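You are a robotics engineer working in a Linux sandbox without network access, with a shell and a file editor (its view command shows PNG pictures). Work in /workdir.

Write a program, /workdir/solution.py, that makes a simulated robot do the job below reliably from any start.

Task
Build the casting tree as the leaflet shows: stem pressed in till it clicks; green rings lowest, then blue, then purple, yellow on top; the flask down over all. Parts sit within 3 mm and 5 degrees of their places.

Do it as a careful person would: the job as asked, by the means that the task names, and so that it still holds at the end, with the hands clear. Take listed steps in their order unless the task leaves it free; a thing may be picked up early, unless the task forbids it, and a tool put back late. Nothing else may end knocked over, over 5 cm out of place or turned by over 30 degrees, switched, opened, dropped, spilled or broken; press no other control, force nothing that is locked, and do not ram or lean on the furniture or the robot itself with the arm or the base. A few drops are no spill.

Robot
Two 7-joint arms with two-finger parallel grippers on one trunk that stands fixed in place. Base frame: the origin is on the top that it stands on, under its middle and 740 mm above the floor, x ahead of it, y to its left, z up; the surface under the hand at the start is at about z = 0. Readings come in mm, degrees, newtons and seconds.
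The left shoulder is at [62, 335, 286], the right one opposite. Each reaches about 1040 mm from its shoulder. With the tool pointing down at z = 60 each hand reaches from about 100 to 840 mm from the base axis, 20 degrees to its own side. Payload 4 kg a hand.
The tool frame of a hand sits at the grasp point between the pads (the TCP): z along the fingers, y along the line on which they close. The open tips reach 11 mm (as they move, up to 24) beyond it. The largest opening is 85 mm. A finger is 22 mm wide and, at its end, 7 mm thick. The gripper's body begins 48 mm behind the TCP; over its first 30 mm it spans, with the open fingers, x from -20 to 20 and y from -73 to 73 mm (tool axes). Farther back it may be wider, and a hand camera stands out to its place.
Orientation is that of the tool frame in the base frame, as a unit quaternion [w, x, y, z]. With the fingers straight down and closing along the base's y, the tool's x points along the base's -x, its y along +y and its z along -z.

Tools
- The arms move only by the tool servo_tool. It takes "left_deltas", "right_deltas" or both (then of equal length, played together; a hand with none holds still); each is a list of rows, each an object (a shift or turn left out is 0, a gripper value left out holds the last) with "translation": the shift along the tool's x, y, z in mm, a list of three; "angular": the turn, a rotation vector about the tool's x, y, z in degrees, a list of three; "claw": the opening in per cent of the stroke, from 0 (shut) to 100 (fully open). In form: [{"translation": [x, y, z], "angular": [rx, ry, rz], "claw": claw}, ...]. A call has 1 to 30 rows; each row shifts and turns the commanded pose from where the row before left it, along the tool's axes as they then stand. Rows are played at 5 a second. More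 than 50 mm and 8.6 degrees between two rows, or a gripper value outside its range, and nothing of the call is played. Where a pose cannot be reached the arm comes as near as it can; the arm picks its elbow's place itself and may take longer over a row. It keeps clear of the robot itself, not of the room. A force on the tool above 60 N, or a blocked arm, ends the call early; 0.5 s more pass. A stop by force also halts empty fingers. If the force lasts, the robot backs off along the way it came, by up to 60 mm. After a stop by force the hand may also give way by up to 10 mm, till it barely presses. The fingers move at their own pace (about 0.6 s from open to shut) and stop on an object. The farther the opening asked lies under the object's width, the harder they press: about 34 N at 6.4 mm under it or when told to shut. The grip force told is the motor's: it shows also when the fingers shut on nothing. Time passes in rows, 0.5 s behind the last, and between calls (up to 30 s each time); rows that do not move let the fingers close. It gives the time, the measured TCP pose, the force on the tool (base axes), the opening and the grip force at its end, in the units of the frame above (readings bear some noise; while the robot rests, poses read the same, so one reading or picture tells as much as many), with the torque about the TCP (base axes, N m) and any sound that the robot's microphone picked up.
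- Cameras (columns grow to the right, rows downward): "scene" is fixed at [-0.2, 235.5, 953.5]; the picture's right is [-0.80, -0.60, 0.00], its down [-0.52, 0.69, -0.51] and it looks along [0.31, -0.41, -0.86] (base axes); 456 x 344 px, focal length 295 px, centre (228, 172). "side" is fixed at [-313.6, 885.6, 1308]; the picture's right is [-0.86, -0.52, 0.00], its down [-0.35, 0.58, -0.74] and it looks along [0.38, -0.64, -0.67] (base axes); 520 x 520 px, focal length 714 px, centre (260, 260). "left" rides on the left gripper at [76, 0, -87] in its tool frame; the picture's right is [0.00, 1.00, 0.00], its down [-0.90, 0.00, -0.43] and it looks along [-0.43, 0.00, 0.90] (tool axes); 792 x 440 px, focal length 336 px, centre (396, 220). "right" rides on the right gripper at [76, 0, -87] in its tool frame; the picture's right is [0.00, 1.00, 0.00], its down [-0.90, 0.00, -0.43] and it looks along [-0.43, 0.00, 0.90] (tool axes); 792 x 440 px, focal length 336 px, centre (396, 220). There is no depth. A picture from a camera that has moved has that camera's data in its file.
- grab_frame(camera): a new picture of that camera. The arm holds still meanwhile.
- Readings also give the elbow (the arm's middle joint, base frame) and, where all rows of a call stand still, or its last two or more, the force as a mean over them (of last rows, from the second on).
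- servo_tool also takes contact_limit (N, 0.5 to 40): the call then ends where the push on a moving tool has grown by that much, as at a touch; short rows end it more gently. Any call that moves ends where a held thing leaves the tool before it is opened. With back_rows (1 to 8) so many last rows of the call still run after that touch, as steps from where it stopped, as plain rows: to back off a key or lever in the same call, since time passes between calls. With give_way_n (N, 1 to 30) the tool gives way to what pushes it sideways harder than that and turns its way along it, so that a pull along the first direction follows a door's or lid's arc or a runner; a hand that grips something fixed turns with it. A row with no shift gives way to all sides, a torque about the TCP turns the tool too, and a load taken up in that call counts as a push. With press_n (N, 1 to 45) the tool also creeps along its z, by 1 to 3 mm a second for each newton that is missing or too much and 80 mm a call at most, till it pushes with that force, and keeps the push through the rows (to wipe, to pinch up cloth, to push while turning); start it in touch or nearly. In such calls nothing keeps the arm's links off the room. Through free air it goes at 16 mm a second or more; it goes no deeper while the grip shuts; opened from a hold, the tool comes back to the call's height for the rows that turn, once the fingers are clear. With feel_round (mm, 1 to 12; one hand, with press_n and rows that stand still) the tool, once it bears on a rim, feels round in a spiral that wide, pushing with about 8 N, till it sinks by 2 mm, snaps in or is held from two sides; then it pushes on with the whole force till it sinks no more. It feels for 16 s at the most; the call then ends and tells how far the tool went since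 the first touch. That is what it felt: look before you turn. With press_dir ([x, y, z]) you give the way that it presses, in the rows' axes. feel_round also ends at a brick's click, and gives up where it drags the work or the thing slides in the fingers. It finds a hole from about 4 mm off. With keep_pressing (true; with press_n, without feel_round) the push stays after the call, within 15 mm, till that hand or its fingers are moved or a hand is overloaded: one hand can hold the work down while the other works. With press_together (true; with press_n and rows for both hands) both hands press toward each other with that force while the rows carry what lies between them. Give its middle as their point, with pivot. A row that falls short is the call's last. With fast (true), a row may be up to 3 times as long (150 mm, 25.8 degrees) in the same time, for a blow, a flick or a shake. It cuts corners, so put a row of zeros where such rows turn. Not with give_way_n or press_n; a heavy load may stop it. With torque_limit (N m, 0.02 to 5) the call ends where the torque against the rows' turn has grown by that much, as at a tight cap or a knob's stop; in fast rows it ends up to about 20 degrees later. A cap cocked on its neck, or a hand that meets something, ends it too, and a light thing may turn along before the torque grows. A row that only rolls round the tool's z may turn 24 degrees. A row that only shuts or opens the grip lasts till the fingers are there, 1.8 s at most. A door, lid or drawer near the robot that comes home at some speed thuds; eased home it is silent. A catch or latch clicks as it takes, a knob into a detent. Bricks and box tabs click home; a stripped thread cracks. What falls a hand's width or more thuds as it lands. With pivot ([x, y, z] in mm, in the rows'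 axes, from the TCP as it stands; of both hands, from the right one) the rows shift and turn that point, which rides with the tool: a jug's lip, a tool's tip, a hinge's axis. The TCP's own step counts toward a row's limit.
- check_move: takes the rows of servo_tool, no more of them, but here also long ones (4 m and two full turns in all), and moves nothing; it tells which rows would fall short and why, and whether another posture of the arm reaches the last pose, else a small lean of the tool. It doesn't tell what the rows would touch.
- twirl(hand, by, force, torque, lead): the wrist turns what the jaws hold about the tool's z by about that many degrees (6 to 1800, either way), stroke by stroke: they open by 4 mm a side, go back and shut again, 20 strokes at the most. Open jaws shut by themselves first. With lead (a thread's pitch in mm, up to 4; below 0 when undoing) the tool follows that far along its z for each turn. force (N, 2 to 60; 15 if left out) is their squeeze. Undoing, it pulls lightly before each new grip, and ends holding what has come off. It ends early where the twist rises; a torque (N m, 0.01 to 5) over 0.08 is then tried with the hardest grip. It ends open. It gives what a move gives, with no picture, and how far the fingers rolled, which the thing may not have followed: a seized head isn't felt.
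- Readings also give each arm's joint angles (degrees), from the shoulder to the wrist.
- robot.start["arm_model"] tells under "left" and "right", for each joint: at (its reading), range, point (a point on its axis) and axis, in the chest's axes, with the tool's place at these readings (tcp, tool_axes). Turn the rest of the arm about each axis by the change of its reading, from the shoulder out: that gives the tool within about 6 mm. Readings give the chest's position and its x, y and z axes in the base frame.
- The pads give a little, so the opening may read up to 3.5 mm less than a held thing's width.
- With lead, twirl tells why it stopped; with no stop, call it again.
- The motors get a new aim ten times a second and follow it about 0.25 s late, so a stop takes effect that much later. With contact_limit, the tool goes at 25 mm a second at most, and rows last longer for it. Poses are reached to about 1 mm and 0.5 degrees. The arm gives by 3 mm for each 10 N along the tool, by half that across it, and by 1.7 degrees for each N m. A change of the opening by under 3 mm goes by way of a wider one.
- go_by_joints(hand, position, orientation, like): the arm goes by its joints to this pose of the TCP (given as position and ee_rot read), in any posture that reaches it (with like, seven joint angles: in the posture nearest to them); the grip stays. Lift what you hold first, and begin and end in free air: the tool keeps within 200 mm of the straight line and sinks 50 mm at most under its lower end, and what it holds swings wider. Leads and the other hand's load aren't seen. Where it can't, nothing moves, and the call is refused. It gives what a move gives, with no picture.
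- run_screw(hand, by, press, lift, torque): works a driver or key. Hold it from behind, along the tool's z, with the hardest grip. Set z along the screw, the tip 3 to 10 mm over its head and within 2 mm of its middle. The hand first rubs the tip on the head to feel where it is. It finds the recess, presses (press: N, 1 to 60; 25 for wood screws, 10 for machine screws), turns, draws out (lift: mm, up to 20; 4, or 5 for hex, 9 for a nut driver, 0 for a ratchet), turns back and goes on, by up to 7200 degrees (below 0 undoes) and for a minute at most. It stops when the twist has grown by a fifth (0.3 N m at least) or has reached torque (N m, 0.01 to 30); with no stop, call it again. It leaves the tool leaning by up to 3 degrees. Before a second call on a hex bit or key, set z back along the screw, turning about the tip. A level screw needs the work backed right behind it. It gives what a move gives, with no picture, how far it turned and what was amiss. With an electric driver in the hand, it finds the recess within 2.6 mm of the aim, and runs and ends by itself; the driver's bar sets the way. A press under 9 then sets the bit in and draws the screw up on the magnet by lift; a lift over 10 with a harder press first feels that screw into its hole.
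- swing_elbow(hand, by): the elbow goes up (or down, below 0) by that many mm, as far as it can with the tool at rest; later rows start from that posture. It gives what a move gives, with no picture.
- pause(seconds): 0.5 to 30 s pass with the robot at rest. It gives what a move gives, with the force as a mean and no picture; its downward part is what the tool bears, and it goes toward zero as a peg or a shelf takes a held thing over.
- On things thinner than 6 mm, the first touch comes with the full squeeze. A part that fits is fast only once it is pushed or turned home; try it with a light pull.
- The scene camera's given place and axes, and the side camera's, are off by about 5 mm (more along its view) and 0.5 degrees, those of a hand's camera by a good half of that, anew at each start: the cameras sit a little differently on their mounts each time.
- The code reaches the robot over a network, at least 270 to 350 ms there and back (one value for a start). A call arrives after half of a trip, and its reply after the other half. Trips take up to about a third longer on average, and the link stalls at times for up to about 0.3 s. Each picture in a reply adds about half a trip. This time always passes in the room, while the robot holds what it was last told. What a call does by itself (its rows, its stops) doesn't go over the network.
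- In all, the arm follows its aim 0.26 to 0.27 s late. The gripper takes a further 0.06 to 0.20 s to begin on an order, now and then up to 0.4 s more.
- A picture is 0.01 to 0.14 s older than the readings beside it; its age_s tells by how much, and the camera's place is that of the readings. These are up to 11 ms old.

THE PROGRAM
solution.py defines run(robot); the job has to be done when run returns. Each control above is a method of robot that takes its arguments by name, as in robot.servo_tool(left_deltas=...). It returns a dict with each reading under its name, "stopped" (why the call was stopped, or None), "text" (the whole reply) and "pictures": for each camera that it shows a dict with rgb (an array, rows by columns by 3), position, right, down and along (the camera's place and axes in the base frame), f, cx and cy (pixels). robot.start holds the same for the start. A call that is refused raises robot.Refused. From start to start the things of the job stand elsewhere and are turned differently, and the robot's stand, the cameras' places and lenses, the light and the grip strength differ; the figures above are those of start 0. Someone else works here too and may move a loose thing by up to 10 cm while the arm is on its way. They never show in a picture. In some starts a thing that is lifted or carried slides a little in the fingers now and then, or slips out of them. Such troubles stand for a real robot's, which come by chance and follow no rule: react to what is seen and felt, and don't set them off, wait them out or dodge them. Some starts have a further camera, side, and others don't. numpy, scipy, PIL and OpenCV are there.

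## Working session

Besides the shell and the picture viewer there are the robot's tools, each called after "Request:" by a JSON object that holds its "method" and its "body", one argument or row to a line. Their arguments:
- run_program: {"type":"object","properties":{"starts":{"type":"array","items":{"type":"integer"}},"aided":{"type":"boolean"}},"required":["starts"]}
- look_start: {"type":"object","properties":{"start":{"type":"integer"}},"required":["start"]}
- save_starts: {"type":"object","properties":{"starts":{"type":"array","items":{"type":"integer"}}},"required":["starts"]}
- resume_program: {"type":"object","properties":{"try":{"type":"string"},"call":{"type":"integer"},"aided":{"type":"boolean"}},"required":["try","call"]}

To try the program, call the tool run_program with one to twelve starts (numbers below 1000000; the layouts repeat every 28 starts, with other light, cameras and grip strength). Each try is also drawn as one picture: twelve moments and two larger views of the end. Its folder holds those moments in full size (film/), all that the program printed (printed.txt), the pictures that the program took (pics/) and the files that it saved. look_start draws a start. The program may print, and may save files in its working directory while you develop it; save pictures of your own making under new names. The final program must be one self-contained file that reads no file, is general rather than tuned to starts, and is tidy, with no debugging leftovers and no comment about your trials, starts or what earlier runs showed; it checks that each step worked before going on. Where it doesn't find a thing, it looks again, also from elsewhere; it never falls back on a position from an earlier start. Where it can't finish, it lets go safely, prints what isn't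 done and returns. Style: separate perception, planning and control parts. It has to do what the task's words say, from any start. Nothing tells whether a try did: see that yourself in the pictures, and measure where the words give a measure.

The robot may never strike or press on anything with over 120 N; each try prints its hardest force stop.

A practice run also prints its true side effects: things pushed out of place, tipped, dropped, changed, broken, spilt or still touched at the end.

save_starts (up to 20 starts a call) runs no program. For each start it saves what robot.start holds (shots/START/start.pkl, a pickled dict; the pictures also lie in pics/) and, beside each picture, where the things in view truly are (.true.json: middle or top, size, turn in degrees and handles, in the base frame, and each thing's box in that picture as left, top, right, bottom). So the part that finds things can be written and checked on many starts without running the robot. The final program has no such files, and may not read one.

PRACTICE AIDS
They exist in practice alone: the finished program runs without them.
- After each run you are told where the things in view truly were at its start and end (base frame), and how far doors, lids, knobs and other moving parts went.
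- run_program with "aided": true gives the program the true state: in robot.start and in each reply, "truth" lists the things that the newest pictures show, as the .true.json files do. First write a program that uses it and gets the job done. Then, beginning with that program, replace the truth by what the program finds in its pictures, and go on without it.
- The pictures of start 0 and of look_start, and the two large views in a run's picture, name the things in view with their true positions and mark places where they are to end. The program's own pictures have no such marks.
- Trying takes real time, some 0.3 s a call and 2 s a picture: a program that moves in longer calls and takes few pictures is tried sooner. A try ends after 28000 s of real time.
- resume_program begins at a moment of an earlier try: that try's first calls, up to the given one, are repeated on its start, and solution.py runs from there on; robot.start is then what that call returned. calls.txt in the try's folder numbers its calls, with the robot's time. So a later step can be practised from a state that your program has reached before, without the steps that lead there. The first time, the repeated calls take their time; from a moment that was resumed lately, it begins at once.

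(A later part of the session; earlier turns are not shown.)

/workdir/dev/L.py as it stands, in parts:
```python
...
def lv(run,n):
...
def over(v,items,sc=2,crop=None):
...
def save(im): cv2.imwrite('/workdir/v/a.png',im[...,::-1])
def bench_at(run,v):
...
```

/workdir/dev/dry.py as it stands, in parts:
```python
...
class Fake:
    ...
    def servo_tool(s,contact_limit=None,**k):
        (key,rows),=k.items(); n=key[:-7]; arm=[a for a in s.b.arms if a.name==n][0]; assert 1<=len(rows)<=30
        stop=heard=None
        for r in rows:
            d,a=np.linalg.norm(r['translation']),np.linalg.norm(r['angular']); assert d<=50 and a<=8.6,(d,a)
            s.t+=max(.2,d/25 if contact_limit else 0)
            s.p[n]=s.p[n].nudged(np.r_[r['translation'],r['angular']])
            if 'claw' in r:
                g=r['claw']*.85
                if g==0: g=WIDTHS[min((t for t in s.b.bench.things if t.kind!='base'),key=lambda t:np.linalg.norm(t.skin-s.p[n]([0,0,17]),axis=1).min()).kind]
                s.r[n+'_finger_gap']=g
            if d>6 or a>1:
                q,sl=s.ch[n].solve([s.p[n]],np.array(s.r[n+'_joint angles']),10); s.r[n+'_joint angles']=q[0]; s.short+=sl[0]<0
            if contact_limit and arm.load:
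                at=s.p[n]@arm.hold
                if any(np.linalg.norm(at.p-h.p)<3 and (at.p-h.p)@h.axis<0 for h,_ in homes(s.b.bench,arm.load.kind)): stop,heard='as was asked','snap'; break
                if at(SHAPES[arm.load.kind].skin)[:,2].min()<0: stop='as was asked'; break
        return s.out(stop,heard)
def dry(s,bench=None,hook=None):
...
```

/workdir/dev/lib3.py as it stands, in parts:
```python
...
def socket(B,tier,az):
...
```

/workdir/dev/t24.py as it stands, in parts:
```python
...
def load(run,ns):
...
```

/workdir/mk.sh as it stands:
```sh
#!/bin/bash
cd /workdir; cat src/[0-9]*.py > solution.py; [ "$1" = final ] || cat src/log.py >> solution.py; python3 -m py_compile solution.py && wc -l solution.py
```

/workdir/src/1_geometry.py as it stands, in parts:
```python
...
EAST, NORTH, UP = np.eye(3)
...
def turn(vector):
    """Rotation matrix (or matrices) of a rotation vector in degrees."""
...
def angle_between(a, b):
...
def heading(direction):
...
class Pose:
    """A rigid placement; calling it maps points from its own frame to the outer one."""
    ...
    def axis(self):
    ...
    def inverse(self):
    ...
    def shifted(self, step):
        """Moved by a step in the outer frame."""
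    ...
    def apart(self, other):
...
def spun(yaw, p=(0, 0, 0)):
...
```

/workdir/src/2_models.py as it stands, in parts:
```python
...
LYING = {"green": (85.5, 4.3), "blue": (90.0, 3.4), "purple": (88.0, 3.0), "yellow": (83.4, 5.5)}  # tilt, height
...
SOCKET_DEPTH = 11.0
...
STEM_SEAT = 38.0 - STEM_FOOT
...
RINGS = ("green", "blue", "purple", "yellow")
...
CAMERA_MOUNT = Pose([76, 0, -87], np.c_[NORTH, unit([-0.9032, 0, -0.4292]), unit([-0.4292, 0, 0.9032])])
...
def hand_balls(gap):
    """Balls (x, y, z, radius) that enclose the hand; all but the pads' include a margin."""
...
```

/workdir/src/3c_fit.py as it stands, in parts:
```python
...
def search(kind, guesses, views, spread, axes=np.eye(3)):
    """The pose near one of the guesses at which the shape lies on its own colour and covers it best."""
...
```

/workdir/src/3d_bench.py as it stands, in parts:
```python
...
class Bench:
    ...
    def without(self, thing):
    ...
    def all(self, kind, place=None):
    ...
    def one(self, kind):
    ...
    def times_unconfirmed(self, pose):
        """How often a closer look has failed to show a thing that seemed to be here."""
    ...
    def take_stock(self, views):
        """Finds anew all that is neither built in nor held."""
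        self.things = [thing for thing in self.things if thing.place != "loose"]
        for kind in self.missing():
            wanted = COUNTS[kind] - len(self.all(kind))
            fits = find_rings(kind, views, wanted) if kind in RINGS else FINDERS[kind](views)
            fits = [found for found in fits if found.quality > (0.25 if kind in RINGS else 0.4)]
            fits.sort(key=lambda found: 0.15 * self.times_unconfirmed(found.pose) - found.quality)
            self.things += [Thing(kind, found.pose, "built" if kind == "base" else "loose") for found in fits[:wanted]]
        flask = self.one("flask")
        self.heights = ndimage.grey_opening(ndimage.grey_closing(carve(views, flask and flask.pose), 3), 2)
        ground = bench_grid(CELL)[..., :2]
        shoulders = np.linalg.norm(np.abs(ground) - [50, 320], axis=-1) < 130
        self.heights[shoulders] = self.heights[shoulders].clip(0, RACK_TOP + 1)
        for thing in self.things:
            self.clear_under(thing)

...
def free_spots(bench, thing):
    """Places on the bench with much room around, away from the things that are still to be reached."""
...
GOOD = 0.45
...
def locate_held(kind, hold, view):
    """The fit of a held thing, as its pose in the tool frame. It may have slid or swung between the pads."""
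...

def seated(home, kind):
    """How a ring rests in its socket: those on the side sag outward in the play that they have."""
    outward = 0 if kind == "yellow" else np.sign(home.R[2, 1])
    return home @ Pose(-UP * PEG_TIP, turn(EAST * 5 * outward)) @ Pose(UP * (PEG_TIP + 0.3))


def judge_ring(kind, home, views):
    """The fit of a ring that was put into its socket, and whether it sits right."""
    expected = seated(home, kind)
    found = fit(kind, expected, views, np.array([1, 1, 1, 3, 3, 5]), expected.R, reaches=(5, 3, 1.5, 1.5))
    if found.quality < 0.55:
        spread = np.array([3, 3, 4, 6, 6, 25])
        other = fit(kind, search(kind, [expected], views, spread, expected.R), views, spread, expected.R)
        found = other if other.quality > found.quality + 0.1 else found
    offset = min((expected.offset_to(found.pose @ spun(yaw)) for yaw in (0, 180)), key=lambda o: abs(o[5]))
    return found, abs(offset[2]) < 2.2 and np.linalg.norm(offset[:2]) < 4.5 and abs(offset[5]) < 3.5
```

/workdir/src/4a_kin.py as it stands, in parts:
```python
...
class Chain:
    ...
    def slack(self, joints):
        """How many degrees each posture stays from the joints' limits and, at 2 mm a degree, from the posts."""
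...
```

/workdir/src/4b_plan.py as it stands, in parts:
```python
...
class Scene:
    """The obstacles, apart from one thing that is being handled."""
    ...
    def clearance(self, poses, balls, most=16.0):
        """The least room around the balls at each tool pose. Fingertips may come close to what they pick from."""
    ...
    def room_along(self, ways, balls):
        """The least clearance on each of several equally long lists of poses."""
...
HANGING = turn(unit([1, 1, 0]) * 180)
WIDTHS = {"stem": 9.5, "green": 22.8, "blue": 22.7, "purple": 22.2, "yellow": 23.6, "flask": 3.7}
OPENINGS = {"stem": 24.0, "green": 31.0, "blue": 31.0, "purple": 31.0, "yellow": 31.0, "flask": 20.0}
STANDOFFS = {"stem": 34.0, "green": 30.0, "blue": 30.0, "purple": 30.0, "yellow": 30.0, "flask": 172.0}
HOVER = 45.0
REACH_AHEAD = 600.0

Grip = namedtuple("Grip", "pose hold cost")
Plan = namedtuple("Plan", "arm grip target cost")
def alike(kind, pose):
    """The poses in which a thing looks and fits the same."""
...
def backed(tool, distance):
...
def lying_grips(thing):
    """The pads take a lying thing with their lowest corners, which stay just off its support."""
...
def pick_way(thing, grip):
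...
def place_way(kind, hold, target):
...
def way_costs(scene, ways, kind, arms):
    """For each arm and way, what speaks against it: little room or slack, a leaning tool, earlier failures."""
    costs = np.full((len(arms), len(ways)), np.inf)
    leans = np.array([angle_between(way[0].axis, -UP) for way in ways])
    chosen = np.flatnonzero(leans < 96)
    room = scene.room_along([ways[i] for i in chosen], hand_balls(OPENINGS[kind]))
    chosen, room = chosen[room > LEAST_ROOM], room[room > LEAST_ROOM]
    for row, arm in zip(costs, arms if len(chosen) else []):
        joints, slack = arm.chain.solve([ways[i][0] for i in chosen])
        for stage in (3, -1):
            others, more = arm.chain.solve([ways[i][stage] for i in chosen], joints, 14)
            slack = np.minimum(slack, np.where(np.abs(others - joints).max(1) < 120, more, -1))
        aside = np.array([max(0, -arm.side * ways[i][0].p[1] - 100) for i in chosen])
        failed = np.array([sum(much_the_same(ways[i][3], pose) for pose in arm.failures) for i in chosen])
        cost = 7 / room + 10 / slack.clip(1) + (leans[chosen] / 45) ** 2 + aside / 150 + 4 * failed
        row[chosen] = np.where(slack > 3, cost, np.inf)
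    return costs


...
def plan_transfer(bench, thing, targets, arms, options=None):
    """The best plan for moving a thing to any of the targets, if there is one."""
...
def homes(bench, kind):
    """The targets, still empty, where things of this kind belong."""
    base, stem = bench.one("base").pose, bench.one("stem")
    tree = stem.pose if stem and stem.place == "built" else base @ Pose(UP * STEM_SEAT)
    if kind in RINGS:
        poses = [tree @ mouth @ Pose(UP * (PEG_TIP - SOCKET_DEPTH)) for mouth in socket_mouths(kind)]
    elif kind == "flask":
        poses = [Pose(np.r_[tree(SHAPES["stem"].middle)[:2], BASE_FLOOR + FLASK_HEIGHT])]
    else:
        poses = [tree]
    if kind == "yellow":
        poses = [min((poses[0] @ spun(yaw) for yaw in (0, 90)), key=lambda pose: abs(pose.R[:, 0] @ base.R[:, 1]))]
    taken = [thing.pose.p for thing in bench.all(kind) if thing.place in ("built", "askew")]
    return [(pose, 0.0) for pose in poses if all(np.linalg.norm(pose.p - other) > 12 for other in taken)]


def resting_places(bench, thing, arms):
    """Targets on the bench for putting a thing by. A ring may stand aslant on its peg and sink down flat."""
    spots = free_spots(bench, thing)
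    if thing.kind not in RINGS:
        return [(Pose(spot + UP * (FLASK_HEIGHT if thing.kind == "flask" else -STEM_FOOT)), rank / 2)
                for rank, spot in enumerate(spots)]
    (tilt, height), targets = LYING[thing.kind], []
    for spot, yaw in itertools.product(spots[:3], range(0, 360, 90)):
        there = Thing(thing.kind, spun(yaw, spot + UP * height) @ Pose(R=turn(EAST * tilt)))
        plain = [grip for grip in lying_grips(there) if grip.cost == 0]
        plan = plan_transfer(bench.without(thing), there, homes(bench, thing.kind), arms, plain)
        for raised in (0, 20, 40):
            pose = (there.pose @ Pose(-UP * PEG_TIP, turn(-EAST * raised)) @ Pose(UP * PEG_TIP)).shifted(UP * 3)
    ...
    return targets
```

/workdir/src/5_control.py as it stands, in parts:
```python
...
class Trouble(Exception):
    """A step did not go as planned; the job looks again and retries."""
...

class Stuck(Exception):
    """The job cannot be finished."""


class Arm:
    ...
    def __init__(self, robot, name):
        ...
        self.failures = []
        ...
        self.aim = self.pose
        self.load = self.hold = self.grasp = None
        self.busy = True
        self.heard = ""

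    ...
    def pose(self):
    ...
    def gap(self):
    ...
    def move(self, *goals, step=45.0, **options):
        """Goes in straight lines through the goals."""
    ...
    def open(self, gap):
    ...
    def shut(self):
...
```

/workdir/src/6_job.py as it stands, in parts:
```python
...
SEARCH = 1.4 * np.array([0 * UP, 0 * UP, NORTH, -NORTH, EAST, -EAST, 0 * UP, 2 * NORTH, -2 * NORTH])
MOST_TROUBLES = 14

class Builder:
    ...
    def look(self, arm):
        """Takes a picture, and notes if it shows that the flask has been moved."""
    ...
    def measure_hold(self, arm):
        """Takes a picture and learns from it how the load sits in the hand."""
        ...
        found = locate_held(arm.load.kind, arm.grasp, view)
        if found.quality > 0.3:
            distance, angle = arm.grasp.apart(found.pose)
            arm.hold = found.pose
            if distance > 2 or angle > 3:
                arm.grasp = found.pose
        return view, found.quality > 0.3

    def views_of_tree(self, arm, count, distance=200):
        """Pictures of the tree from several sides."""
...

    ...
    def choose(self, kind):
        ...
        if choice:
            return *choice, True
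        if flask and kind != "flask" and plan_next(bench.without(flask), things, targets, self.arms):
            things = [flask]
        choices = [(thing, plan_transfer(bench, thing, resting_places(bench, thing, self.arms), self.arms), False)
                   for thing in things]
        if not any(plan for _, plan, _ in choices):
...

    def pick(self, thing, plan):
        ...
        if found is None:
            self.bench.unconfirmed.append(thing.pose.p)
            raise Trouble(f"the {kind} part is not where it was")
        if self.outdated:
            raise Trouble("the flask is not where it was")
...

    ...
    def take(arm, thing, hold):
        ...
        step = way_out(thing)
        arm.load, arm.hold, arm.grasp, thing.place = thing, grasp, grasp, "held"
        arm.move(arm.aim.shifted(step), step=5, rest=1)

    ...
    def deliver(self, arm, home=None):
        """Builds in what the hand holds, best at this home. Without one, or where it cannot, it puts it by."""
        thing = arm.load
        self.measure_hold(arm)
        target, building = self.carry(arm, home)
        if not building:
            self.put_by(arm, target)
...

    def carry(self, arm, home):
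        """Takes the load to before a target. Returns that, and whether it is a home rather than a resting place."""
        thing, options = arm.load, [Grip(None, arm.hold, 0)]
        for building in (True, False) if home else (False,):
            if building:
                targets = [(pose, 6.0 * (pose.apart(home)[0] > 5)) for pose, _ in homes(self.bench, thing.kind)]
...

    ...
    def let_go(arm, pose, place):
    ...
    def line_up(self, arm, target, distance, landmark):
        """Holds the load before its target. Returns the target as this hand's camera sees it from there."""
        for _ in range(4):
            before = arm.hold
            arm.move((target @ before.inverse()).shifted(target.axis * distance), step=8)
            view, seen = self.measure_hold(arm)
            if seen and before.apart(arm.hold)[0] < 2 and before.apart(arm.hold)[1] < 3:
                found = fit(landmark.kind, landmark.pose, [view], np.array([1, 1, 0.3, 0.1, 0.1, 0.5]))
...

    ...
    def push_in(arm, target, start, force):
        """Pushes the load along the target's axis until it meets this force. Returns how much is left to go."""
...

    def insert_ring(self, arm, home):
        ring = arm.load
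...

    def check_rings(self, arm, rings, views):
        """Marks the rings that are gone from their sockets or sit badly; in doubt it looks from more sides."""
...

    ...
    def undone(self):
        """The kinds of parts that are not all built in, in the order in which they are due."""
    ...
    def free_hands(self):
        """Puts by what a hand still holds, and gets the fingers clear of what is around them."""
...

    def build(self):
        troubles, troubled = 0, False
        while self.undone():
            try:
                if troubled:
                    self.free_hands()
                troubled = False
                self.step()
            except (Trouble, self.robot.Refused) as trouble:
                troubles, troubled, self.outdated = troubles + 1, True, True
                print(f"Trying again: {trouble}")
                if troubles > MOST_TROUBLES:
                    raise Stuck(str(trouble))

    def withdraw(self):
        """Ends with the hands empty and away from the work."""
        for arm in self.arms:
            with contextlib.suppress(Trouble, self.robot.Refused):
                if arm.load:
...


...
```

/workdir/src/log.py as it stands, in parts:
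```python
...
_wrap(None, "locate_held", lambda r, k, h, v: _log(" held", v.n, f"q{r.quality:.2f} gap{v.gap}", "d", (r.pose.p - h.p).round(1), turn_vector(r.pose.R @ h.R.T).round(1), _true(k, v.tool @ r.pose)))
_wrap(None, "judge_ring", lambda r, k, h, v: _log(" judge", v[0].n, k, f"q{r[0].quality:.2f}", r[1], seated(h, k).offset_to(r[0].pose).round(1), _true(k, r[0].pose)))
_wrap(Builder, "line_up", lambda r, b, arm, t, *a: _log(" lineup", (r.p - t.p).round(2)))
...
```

View /workdir/v/a.png

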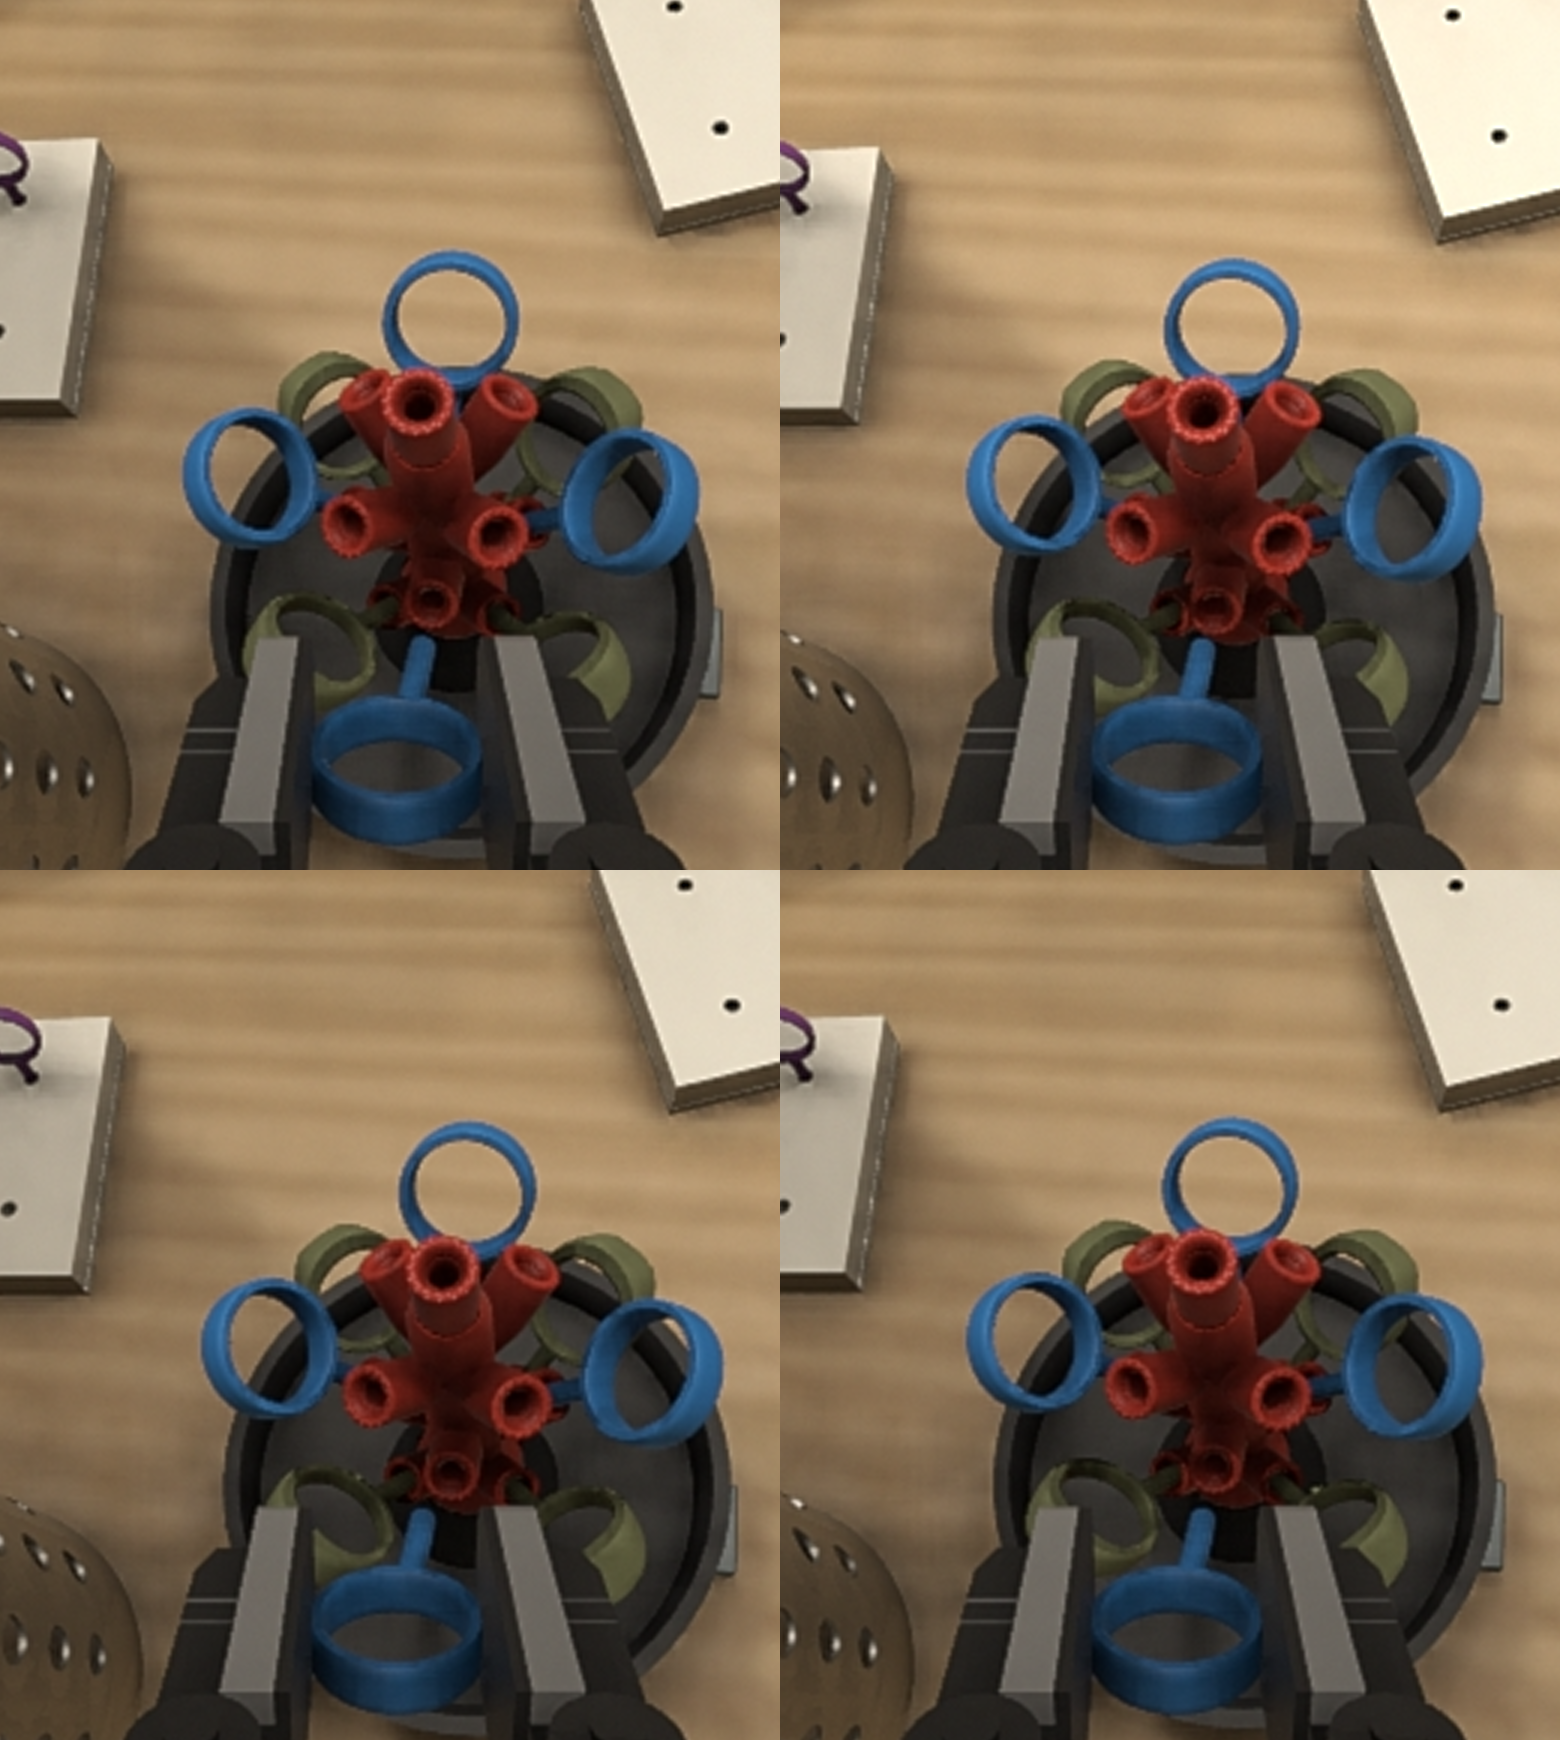

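```bash
cd /workdir/dev; export OMP_NUM_THREADS=1 OPENBLAS_NUM_THREADS=1; grep "push left" ../runs/021_start123/log.txt | sed -n '24,48p' | cut -c15-90; cat > t45.py <<'E'
from L import *
ims=[]
for n in (54,80,146,147):
    v=lv('021_start123',n); b=bench_at('021_start123',v); hold=v.hold[0][1]; hold=locate_held('blue',hold,v).pose
    home=homes(b,'blue')[0][0]; tg=min(alike('blue',home),key=lambda p:p.apart(v.tool@hold)[1]); sc=Scene(b)
    print(n,hold.p,[sc.clearance([(tg@hold.inverse()).shifted(tg.axis*d) for d in (0,3,6.6,11)],hand_balls(g)) for g in (22.5,31)])
    ims.append(over(v,[('blue',v.tool@hold,(0,255,0))],3,(270,100,530,330)))
save(np.vstack([np.hstack(ims[:2]),np.hstack(ims[2:])]))
E
python3 t45.py; cd ../runs; echo slips; grep -h " held" 018*/log.txt 021*/log.txt | python3 -c "
import sys,re,numpy as np
for l in sys.stdin:
    m=re.search(r'q([\d.]+) gap([\d.]+) d \[(.*?)\] \[(.*?)\]',l); d=np.array(m[3].split(),float); r=np.array(m[4].split(),float)
    if np.linalg.norm(d)>3.5 and float(m[2])>5 or np.linalg.norm(r)>7: print(l[:130].rstrip())
"
```

```text
  push left 11.5 off [-0.5 -0.2 11.5 -0.1  0.1 -0.3] F [ 0.1 -0.6  1.1]
  push left 10.9 off [-1.8 -0.8 10.9 -0.  -0.2 -0.2] F [ 2.1 -0.3  1.5]
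  push left 11.2 off [-0.1 -0.8 11.2 -0.4  0.1  0.3] F [-1.6 -1.2  1.3]
  push left 11.9 off [-0.5 -0.5 11.9  0.3 -0.1  0.3] F [ 1.1 -0.5  2.1]
  push left 11.3 off [ 0.4 -0.5 11.3 -0.2 -0.2 -0.2] F [ 0.  -0.6  0.9]
  push left 11.5 off [-0.5 -0.8 11.5 -0.1  0.4  0. ] F [ 1.5 -1.   1.9]
  push left 11.0 off [-0.7  0.3 11.   0.1 -0.1 -0.3] F [ 0.4 -0.6  1. ]
  push left 10.8 off [ 0.8  0.2 10.8 -0.3  0.2 -0.3] F [-1.4 -1.5  1.6]
  push left 10.5 off [ 0.1 -0.4 10.5  0.3  0.2 -0.1] F [-1.1 -1.5  1.6]
  push left 12.2 off [ 0.4  0.6 12.2  0.   0.1 -0.4] F [-0.4 -0.6  0.8]
  push left 11.1 off [ 0.8  0.1 11.1 -0.2  0.4 -0.1] F [-0.2 -0.4  1.4]
  push left 11.1 off [-0.6 -0.8 11.1  0.   0.   0. ] F [-0.4 -0.4  1.7]
  push left 10.6 off [ 0.9 -0.3 10.6 -0.3  0.   0.2] F [ 1.7 -1.   2. ]
  push left 10.9 off [-0.3 -1.4 10.9 -0.   0.3  0.1] F [ 0.  -0.3  1.1]
  push left 11.8 off [ 0.2  0.8 11.8  0.   0.5  0. ] F [ 0.  -0.4  0.9]
  push left 10.4 off [-0.2 -0.1 10.4 -0.3 -0.  -0.1] F [0.  0.  0.3]
54 [-5.73  0.   17.09] [array([0.48, 0.54, 1.87, 5.39]), array([2.88, 2.71, 4.2 , 7.27])]
80 [-1.1  -0.   22.24] [array([-1.73, -3.27, -0.91,  2.27]), array([1.55, 0.45, 1.69, 4.51])]
146 [-5.74  0.01 23.56] [array([-1.57, -2.62, -1.23,  1.87]), array([ 1.24, -0.09,  0.74,  3.9 ])]
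147 [-5.77  0.   23.57] [array([-1.61, -2.64, -1.31,  1.88]), array([ 1.23, -0.04,  0.72,  3.9 ])]
slips
[ 594.0   880]  held 37 q0.96 gap22.6 d [-0.7  0.  -4. ] [-2.5 -0.6  0.8] TRUE d[ 0.2  0.2 -1.2] yaw-2 tilt39 (mine 39.9)
[ 974.9  1268]  held 54 q0.93 gap22.2 d [-0.3  0.  -0.2] [ 8.2  0.  -3.1] TRUE d[-0.4 -0.4 -0.8] yaw-40 tilt42 (mine 41.5)
[ 221.5   459]  held 17 q0.93 gap9.1 d [-0.3  0.   0.6] [  0.1   0.3 -10.6] TRUE d[-0.1  0.  -0.6] yaw9 tilt0 (mine 0.1)
[ 605.2   890]  held 37 q0.86 gap22.4 d [2.4 0.  1.3] [  8.9 -21.6  -1.6] TRUE d[-0.4  0.  -1.6] yaw-177 tilt21 (mine 21.4)
[ 946.9  1264]  held 56 q0.95 gap21.7 d [-0.6  0.  -0.4] [-7.2  0.6  4.5] TRUE d[ 0.3 -0.6 -0.4] yaw-140 tilt41 (mine 41.7)
[ 311.9   567]  held 23 q0.89 gap22.8 d [0.2 0.  0.1] [-0.5 -7.3  0.4] TRUE d[-0.1  0.2 -0.7] yaw135 tilt35 (mine 33.6)
[ 684.3   967]  held 41 q0.92 gap22.3 d [ 1.5  0.  -1.4] [-8.   0.2  3.2] TRUE d[-0.2  0.1 -1.7] yaw85 tilt41 (mine 42.0)
[ 948.1  1250]  held 55 q0.93 gap22.6 d [-0.5  0.   1.1] [ -8.7 -21.8   1.3] TRUE d[-0.1 -0.2 -1.2] yaw177 tilt21 (mine 21.1)
[ 597.0   853]  held 39 q0.76 gap22.7 d [-0.7 -0.  -0.8] [ 8.3 -0.4 -3.3] TRUE d[ 0.1  0.  -0.6] yaw-85 tilt42 (mine 41.4)
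[ 816.1  1091]  held 52 q0.94 gap22.4 d [-7.4 -0.   1.1] [ -8.7 -22.    1.4] TRUE d[-0.6 -0.1  0. ] yaw89 tilt21 (mine 20.4)
[1221.7  1622]  held 84 q0.30 gap22.8 d [46.  -0.  11.2] [-2.2 67.1 -1.1] TRUE d[ 14.   22.4 -11.6] yaw-4 tilt45 (mine 107.9)
[1448.5  1887]  held 104 q0.30 gap22.7 d [0.2 0.1 0.3] [12.2 64.3  6.6] TRUE d[-3.   2.3  9.5] yaw-90 tilt41 (mine 104.1)
[2742.9  3210]  held 215 q0.97 gap22.9 d [-0.1  0.  -0.9] [ 0.3 -1.2 -7.8] TRUE d[ 0.2  0.7 -0.8] yaw8 tilt89 (mine 89.3)
[ 562.6   802]  held 33 q0.67 gap22.9 d [0.3 0.  0.9] [-0.8 -8.3  0.1] TRUE d[-0.1 -0.3 -0.4] yaw-44 tilt33 (mine 32.8)
```

View /workdir/v/a.png

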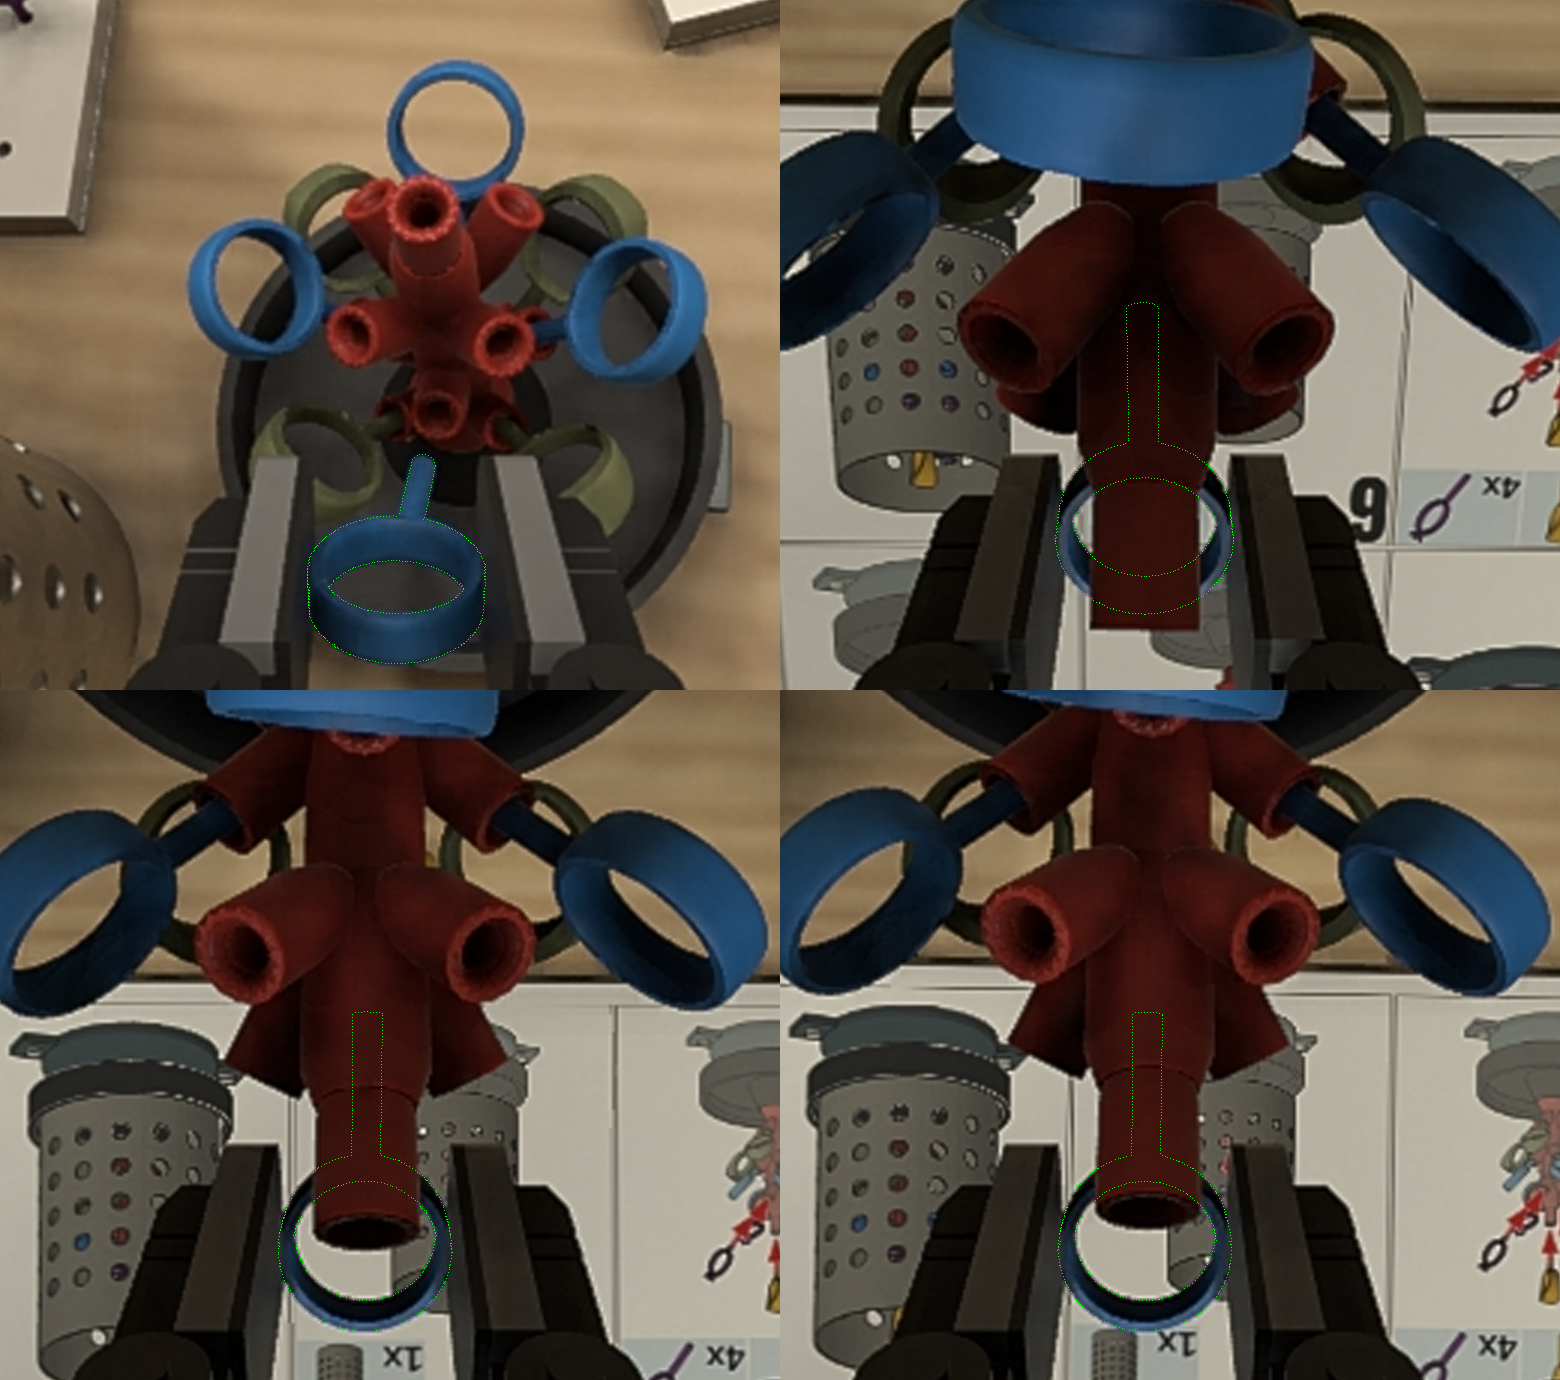

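```bash
cd /workdir; export OMP_NUM_THREADS=1 OPENBLAS_NUM_THREADS=1; python3 - <<'E'
def sub(p,a,b):
    s=open(p).read(); assert s.count(a)==1,(p,a,s.count(a)); open(p,'w').write(s.replace(a,b))
P='src/4b_plan.py'
sub(P,'''    room = scene.room_along([ways[i] for i in chosen], hand_balls(OPENINGS[kind]))
''','''    shut = hand_balls(WIDTHS[kind])
    room = scene.room_along([ways[i] for i in chosen], np.r_[hand_balls(OPENINGS[kind]), shut[shut[:, 3] < 4]])
''')
sub(P,'''    """For each arm and way, what speaks against it: little room or slack, a leaning tool, earlier failures."""''',
'''    """For each arm and way, what speaks against it: little room, slack or sight, a leaning tool, earlier failures."""''')
sub(P,'''        cost = 7 / room + 10 / slack.clip(1) + (leans[chosen] / 45) ** 2 + aside / 150 + 4 * failed
''','''        blind = scene.clearance([ways[i][5] for i in chosen], SIGHT_LINE) < 0
        cost = 7 / room + 10 / slack.clip(1) + (leans[chosen] / 45) ** 2 + aside / 150 + 4 * failed + 5 * blind
''')
sub(P,'''REACH_AHEAD = 600.0
''','''REACH_AHEAD = 600.0
SIGHT_LINE = np.c_[np.linspace(CAMERA_MOUNT.p, [8, 0, 20], 30), np.full(30, 3.0)]
''')
C='src/5_control.py'
sub(C,'''class Stuck(''','''class Slipped(Trouble):
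    """The load sits in the hand otherwise than the plan reckoned with."""


class Stuck(''')
sub(C,'''        self.load = self.hold = self.grasp = None
        self.busy''','''        self.load = self.hold = self.grasp = self.planned_hold = None
        self.busy''')
J='src/6_job.py'
a=open(J).read(); i=a.index('        thing = arm.load\n        self.measure_hold(arm)\n        target, building'); j=a.index('    def carry(')
a=a[:i]+'''        kind = arm.load.kind
        build_in = {"stem": self.press_stem, "flask": self.lower_flask}.get(kind, self.insert_ring)
        self.measure_hold(arm)
        for _ in range(4):
            target, building = self.carry(arm, home)
            with contextlib.suppress(Slipped):
                return (build_in if building else self.put_by)(arm, target)
        raise Trouble(f"the {kind} part keeps slipping")

'''+a[j:]
open(J,'w').write(a)
sub(J,'''        thing, options = arm.load, [Grip(None, arm.hold, 0)]
''','''        thing, options = arm.load, [Grip(None, arm.hold, 0)]
        arm.planned_hold = arm.hold
''')
sub(J,'''        for _ in range(4):
            before = arm.hold
            arm.move((target @ before.inverse()).shifted(target.axis * distance), step=8)
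            view, seen = self.measure_hold(arm)
''','''        for _ in range(4):
            before = arm.hold
            arm.move((target @ before.inverse()).shifted(target.axis * distance), step=8)
            view, seen = self.confirm_hold(arm)
''')
sub(J,'''        thing = arm.load
        self.measure_hold(arm)
        tool = target @ arm.hold.inverse()
''','''        thing = arm.load
        self.confirm_hold(arm)
        tool = target @ arm.hold.inverse()
''')
sub(J,'''    def views_of_tree(''','''    def confirm_hold(self, arm):
        """Measures the hold, and calls for a new plan if it has changed much."""
        view, seen = self.measure_hold(arm)
        distance, angle = arm.hold.apart(arm.planned_hold)
        if distance > 3 or angle > 6:
            raise Slipped(f"the {arm.load.kind} part has slipped in the fingers")
        return view, seen

    def views_of_tree(''')
sub(J,'''        if found.quality > 0.3:
            distance, angle = arm.grasp.apart(found.pose)
            arm.hold = found.pose
            if distance > 2 or angle > 3:
                arm.grasp = found.pose
        return view, found.quality > 0.3
''','''        distance, angle = arm.grasp.apart(found.pose)
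        slipped = distance > 2 or angle > 3
        seen = found.quality > (GOOD if slipped else 0.3)
        if seen:
            arm.hold, arm.grasp = found.pose, found.pose if slipped else arm.grasp
        return view, seen
''')
E
cd dev; cat > t46.py <<'E'
from L import *
class R: pass
run='021_start123'; rb=R(); rb.start=pickle.load(open(f'/workdir/runs/{run}/start.pkl','rb')); B=Builder(rb)
v=lv(run,54); b=bench_at(run,v); th=[t for t in b.things if t.place=='held'][0]; hold=v.hold[0][1]
t0=time.time(); p=plan_transfer(b,th,homes(b,'blue'),[B.arms[0]],[Grip(None,hold,0)]); print('slipped',p and (p.cost,(p.target@hold.inverse()).R.round(2)),time.time()-t0)
T=resting_places(b,th,B.arms); print([(t[0].p.round().tolist(),round(heading(t[0].axis)),round(t[1],1)) for t in T[::3]],time.time()-t0)
for n in (78,144):
    v=lv(run,n); b=bench_at(run,v); th=b.all('blue','loose')[0]
    p=plan_transfer(b,th,homes(b,'blue'),B.arms); print(n,th.pose.p,heading(th.pose.axis),p and (p.arm.name,p.cost,p.grip.hold.p,p.grip.hold.axis))
E
python3 t46.py; (python3 dry.py 7 2 10 & python3 dry.py 11 12 25; wait)
```

```text
slipped None 0.04989910125732422
[([270.0, 185.0, 6.0], -90, 40.0), ([270.0, 185.0, 6.0], 0, 40.0), ([270.0, 185.0, 6.0], 90, 40.0), ([270.0, 185.0, 6.0], 180, 40.0), ([480.0, 200.0, 6.0], -90, 40.0), ([480.0, 200.0, 6.0], 0, 40.0), ([480.0, 200.0, 6.0], 90, 40.0), ([480.0, 200.0, 6.0], 180, 40.0), ([460.0, -370.0, 6.0], -90, 40.0), ([460.0, -370.0, 6.0], 0, 40.0), ([460.0, -370.0, 6.0], 90, 40.0), ([460.0, -370.0, 6.0], 180, 40.0)] 4.755317687988281
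78 [494.   202.62   2.71] 176.2147218710182 None
144 [481.65 198.38   2.75] 91.04508763562144 None
11 sl1 gl5 gr6 gr6 gr3 br5 br5 br5 br3 pr4 pr5 pl6 pl4 yl6 fl2 short 0 sim 1163 cpu 114
7 sl1 gl5 gl5 gr6 gr4 br5 br5 bl5 bl4 pr5 pl6 pl6 pl6 yr6 fr2 short 8 sim 1213 cpu 125
12 sl2 gl5 gl5 gl5 gr3 br4 br5 br5 bl4 pr4 pr6 pl6 pl5 yr7 fr2 short 0 sim 1215 cpu 120
2 sl2 gl5 gr5 gr5 gl4 bl5 bl5 br5 br3 pr4 pr4 pr5 pr3 yr6 fr2 short 0 sim 1163 cpu 112
25 sl1 gl5 gl5 gl5 gr3 br5 br5 br5 br3 pl4 pl4 pl5 pr4 yr5 fr2 short 0 sim 1180 cpu 121
10 sr2 gr5 gr6 gl6 gl3 bl5 bl5 bl5 bl3 pr5 pr5 pl6 pl3 yr7 fr2 short 0 sim 1194 cpu 124
```

```bash
cd /workdir/dev; export OMP_NUM_THREADS=1 OPENBLAS_NUM_THREADS=1; cat > t47.py <<'E'
from L import *
run='021_start123'
v=lv(run,78); b=bench_at(run,v); th=b.all('blue','loose')[0]; sc=Scene(b,th); home=homes(b,'blue')[0][0]
shut=hand_balls(WIDTHS['blue']); balls=np.r_[hand_balls(31),shut[shut[:,3]<4]]
def room(hold): return [round(float(sc.room_along([place_way('blue',hold,t)],balls)[0]),1) if angle_between((t@hold.inverse()).axis,-UP)<96 else None for t in alike('blue',home)]
def full(way): return sc.clearance(way,balls).round(1)
for g in lying_grips(th):
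    if g.cost in (0,1): 
        w=pick_way(th,g); print(g.hold.p.round(1),g.hold.axis.round(2),'pick',full(w).min(),'place',[(round(angle_between((t@g.hold.inverse()).axis,-UP)),float(full(place_way('blue',g.hold,t)).min())) for t in alike('blue',home)])
for lean in (-20,0,12,22,32,42,55,70):
    print(lean,[[float(min(full(place_way('blue',Pose([x,0,z],turn(NORTH*lean)@HANGING),t)))) for t in alike('blue',home)] for x,z in((-6,17),(0,17),(0,20),(-6,20),(6,17),(6,20))])
E
python3 t47.py
```

```text
[-7.7  0.  20.3] [-0.67 -0.   -0.74] pick 6.2 place [(1, -2.3), (83, -41.7)]
[-7.4  0.  20.6] [-0.79 -0.   -0.62] pick 6.8 place [(11, -2.3), (93, -37.8)]
[-7.1  0.  20.8] [-0.88 -0.   -0.47] pick 7.1 place [(21, -2.8), (103, -37.2)]
[-6.6  0.  21. ] [-0.97 -0.   -0.26] pick 7.2 place [(34, -1.7), (116, -80.7)]
[-0.   0.  21.1] [-1. -0. -0.] pick 6.9 place [(49, -2.8), (131, -150.2)]
[ 6.6  0.  21. ] [-0.97 -0.    0.26] pick 7.2 place [(64, -2.7), (146, -206.4)]
[ 7.1  0.  20.8] [-0.87 -0.    0.5 ] pick 5.0 place [(79, -26.8), (161, -248.0)]
[ 6.6  0.  21. ] [ 0.97  0.   -0.26] pick 7.2 place [(34, -1.7), (116, -80.7)]
[-0.   0.  21.1] [ 1.  0. -0.] pick 6.9 place [(49, -2.8), (131, -150.2)]
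[-6.6  0.  21. ] [0.97 0.   0.26] pick 7.2 place [(64, -2.7), (146, -206.4)]
[-7.1  0.  20.8] [0.87 0.   0.5 ] pick 7.1 place [(79, -26.8), (161, -248.0)]
-20 [[-41.8, 9.9], [-41.8, 6.0], [-41.4, 6.3], [-42.0, 9.3], [-41.4, 0.7], [-41.2, 1.4]]
0 [[0.6, -22.9], [6.2, -23.6], [6.4, -23.3], [1.3, -22.8], [2.5, -23.7], [2.5, -19.3]]
12 [[1.3, -42.6], [6.5, -41.8], [6.4, -41.7], [0.9, -42.2], [9.2, -36.6], [11.9, -36.6]]
22 [[0.6, -41.1], [5.9, -41.0], [6.0, -41.4], [1.0, -40.9], [10.1, -42.2], [11.8, -41.7]]
32 [[-0.2, -41.5], [4.9, -40.9], [5.0, -41.9], [-0.2, -41.5], [10.7, -41.0], [10.7, -41.3]]
42 [[-1.3, -38.0], [3.6, -36.1], [3.6, -38.0], [-1.4, -40.8], [9.3, -31.6], [9.3, -34.5]]
55 [[-2.5, -36.9], [1.4, -41.3], [1.4, -41.3], [-2.5, -39.6], [6.8, -38.2], [6.8, -41.0]]
70 [[-3.0, -51.8], [-0.9, -46.2], [-1.4, -47.3], [-2.6, -52.9], [3.7, -40.6], [3.5, -42.9]]
```

```bash
cd /workdir; export OMP_NUM_THREADS=1 OPENBLAS_NUM_THREADS=1; python3 - <<'E'
def sub(p,a,b):
    s=open(p).read(); assert s.count(a)==1,(p,a,s.count(a)); open(p,'w').write(s.replace(a,b))
P='src/4b_plan.py'
sub(P,'''    """Targets on the bench for putting a thing by. A ring may stand aslant on its peg and sink down flat."""
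''','''    """Targets for putting a thing by, to take it with a new grip.

    A ring is best stood in the tree's top socket; on the bench it stands aslant on its peg and sinks down flat.
    """
''')
sub(P,'''    (tilt, height), targets = LYING[thing.kind], []
''','''    (tilt, height), targets = LYING[thing.kind], []
    for top, _ in homes(bench.without(thing), "yellow") if thing.kind != "yellow" else ():
        targets += [(top @ spun(yaw), 0.0) for yaw in (0, 45, 90, 135)]
''')
sub(P,'''    taken = [thing.pose.p for thing in bench.all(kind) if thing.place in ("built", "askew")]
''','''    taken = [thing.pose.p for thing in bench.things
             if thing.place in ("built", "askew") and (thing.kind == kind or {thing.kind, kind} <= set(RINGS))]
''')
B='src/3d_bench.py'
sub(B,'''def seated(home, kind):''','''def seated(home):''')
sub(B,'''outward = 0 if kind == "yellow" else np.sign(home.R[2, 1])''','''outward = 0 if home.axis[2] > 0.95 else np.sign(home.R[2, 1])''')
sub(B,"expected = seated(home, kind)","expected = seated(home)")
sub(B,'''        self.things = [thing for thing in self.things if thing.place != "loose"]
''','''        self.things = [thing for thing in self.things if thing.place in ("built", "held")
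                       or thing.place == "askew" and self.times_unconfirmed(thing.pose) < 3]
''')
sub('src/log.py','seated(h, k)','seated(h)')
J='src/6_job.py'
a=open(J).read(); i=a.index('    def insert_ring('); j=a.index('    def check_rings(')
a=a[:i]+'''    def feel_into(self, arm, socket):
        """Puts the held ring's peg into a socket, trying around it where the peg catches."""
        kind = arm.load.kind
        for aside in SEARCH:
            target = self.line_up(arm, socket, STANDOFFS[kind] - 4, self.bench.one("stem")) @ Pose(aside)
            left = self.push_in(arm, target, SOCKET_DEPTH + 3, 5)
            if 2.5 <= left < SOCKET_DEPTH - 3:
                left = self.push_in(arm, target, 0, 9)
            if left < 2.5:
                return
            arm.move(arm.aim.shifted(socket.axis * (SOCKET_DEPTH + 6 - left)), step=4, rest=0)
        arm.failures.append(backed(socket @ arm.hold.inverse(), HOVER))
        raise Trouble(f"the {kind} ring does not go into its socket")

    def insert_ring(self, arm, home):
        ring = arm.load
        self.feel_into(arm, home)
        ring.home = home
        self.let_go(arm, seated(home), "built")
        self.check_rings(arm, [ring], [self.look(arm)])

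'''+a[j:]
open(J,'w').write(a)
sub(J,'''        thing = arm.load
        self.confirm_hold(arm)
''','''        thing, thing.home = arm.load, None
        if thing.kind in RINGS and target.p[2] > STEM_SEAT:
            self.feel_into(arm, target)
            return self.let_go(arm, seated(target), "askew")
        self.confirm_hold(arm)
''')
sub(J,"        thing, thing.home = arm.load, None\n","        thing = arm.load\n")
sub(J,'''        arm.load, arm.hold, arm.grasp, thing.place = thing, grasp, grasp, "held"
''','''        arm.load, arm.hold, arm.grasp = thing, grasp, grasp
        thing.place, thing.home = "held", None
''')
sub(J,'''            self.bench.unconfirmed.append(thing.pose.p)
''','''            self.bench.unconfirmed.append(thing.pose.p)
            arm.failures.append(backed(planned, HOVER))
''')
sub(J,'''            return *choice, True
''','''            return *choice, True
        if things[0].home:
            things[0].place = "built"
            raise Trouble(f"no hand can get at the {kind} ring that sits askew")
''')
a=open(J).read(); i=a.index('    def build(self)'); j=a.index('    def withdraw(')
a=a[:i]+'''    def build(self):
        troubles, troubled = 0, False
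        for _ in range(MOST_STEPS):
            if not self.undone():
                return
            try:
                if troubled:
                    self.free_hands()
                troubled = False
                self.step()
            except (Trouble, self.robot.Refused) as trouble:
                troubles, troubled, self.outdated = troubles + 1, True, True
                print(f"Trying again: {trouble}")
                if troubles > MOST_TROUBLES:
                    raise Stuck(str(trouble))
        raise Stuck("too many steps had to be repeated")

'''+a[j:]
open(J,'w').write(a)
sub(J,"MOST_TROUBLES = 14","MOST_STEPS, MOST_TROUBLES = 50, 14")
sub('dev/dry.py',"for h,_ in homes(s.b.bench,arm.load.kind))","for h,_ in homes(s.b.bench,arm.load.kind)+homes(s.b.bench,'yellow'))")
E
cd dev; cat > t48.py <<'E'
from dry import *
def hook(kind):
    def h(B):
        st=B.step; done=[0]
        def step():
            if B.bench.things and B.undone()[0]==kind and len(B.bench.all(kind,'built'))==3 and not done[0]:
                done[0]=1; t=B.bench.all(kind,'loose')[0]; sp=free_spots(B.bench,t)[0]
                t.pose=spun(np.random.uniform(0,360),sp+UP*LYING[kind][1])@Pose(R=turn(EAST*LYING[kind][0]))
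            if B.bench.things and B.undone()[0]=='flask' and done[0]==1:
                done[0]=2
                for t in B.bench.all('blue')+B.bench.all('green')[:1]+B.bench.all('purple')[:1]: t.place='askew'
            st()
        B.step=step
    return h
dry(int(sys.argv[1]),hook=hook(sys.argv[2]))
E
(python3 t48.py 11 blue; python3 t48.py 2 purple) & (python3 t48.py 12 green; python3 t48.py 25 blue); wait; grep -c "CHOOSE" ../runs/018*/log.txt ../runs/021*/log.txt | tr '\n' ' '
```

```text
Trying again: no hand can get at the green ring that sits askew
11 sl1 gl5 gr6 gr6 gr3 br5 br5 br5 br5* br3 pr4 pr5 pl6 pl4 yl6 br6 br6 br8 bl6 pl2 fl2 short 0 sim 1580 cpu 168
Trying again: no hand can get at the green ring that sits askew
12 sl2 gl5 gl5 gl5 gl6* gr3 br4 br5 br5 bl4 pr4 pr6 pl6 pl5 yr7 br7 br6 br6 bl7 pl2 fr2 short 0 sim 1642 cpu 174
2 sl2 gl5 gr5 gr5 gl4 bl5 bl5 br5 br3 pr4 pr4 pr5 pr10* pr5 yr6 gr6 br6 br6 br6 bl7 pr3 fr2 short 0 sim 1583 cpu 180
25 sl1 gl5 gl5 gl5 gr3 br5 br5 br5 bl5* bl3 pl4 pl4 pl5 pr4 yr5 gr6 br6 br6 br6 bl6 pl2 fr2 short 0 sim 1555 cpu 174
../runs/018_start0/log.txt:17 ../runs/018_start1/log.txt:15 ../runs/018_start13/log.txt:16 ../runs/018_start14/log.txt:18 ../runs/018_start18/log.txt:19 ../runs/018_start23/log.txt:17 ../runs/018_start3/log.txt:16 ../runs/018_start4/log.txt:18 ../runs/018_start5/log.txt:17 ../runs/018_start6/log.txt:19 ../runs/018_start7/log.txt:23 ../runs/018_start9/log.txt:18 ../runs/021_start114/log.txt:17 ../runs/021_start120/log.txt:19 ../runs/021_start122/log.txt:18 ../runs/021_start123/log.txt:19 ../runs/021_start124/log.txt:15 ../runs/021_start127/log.txt:17 ../runs/021_start128/log.txt:19 ../runs/021_start129/log.txt:16 ../runs/021_start131/log.txt:16 ../runs/021_start132/log.txt:16 ../runs/021_start133/log.txt:19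 ../runs/021_start9/log.txt:20 
```

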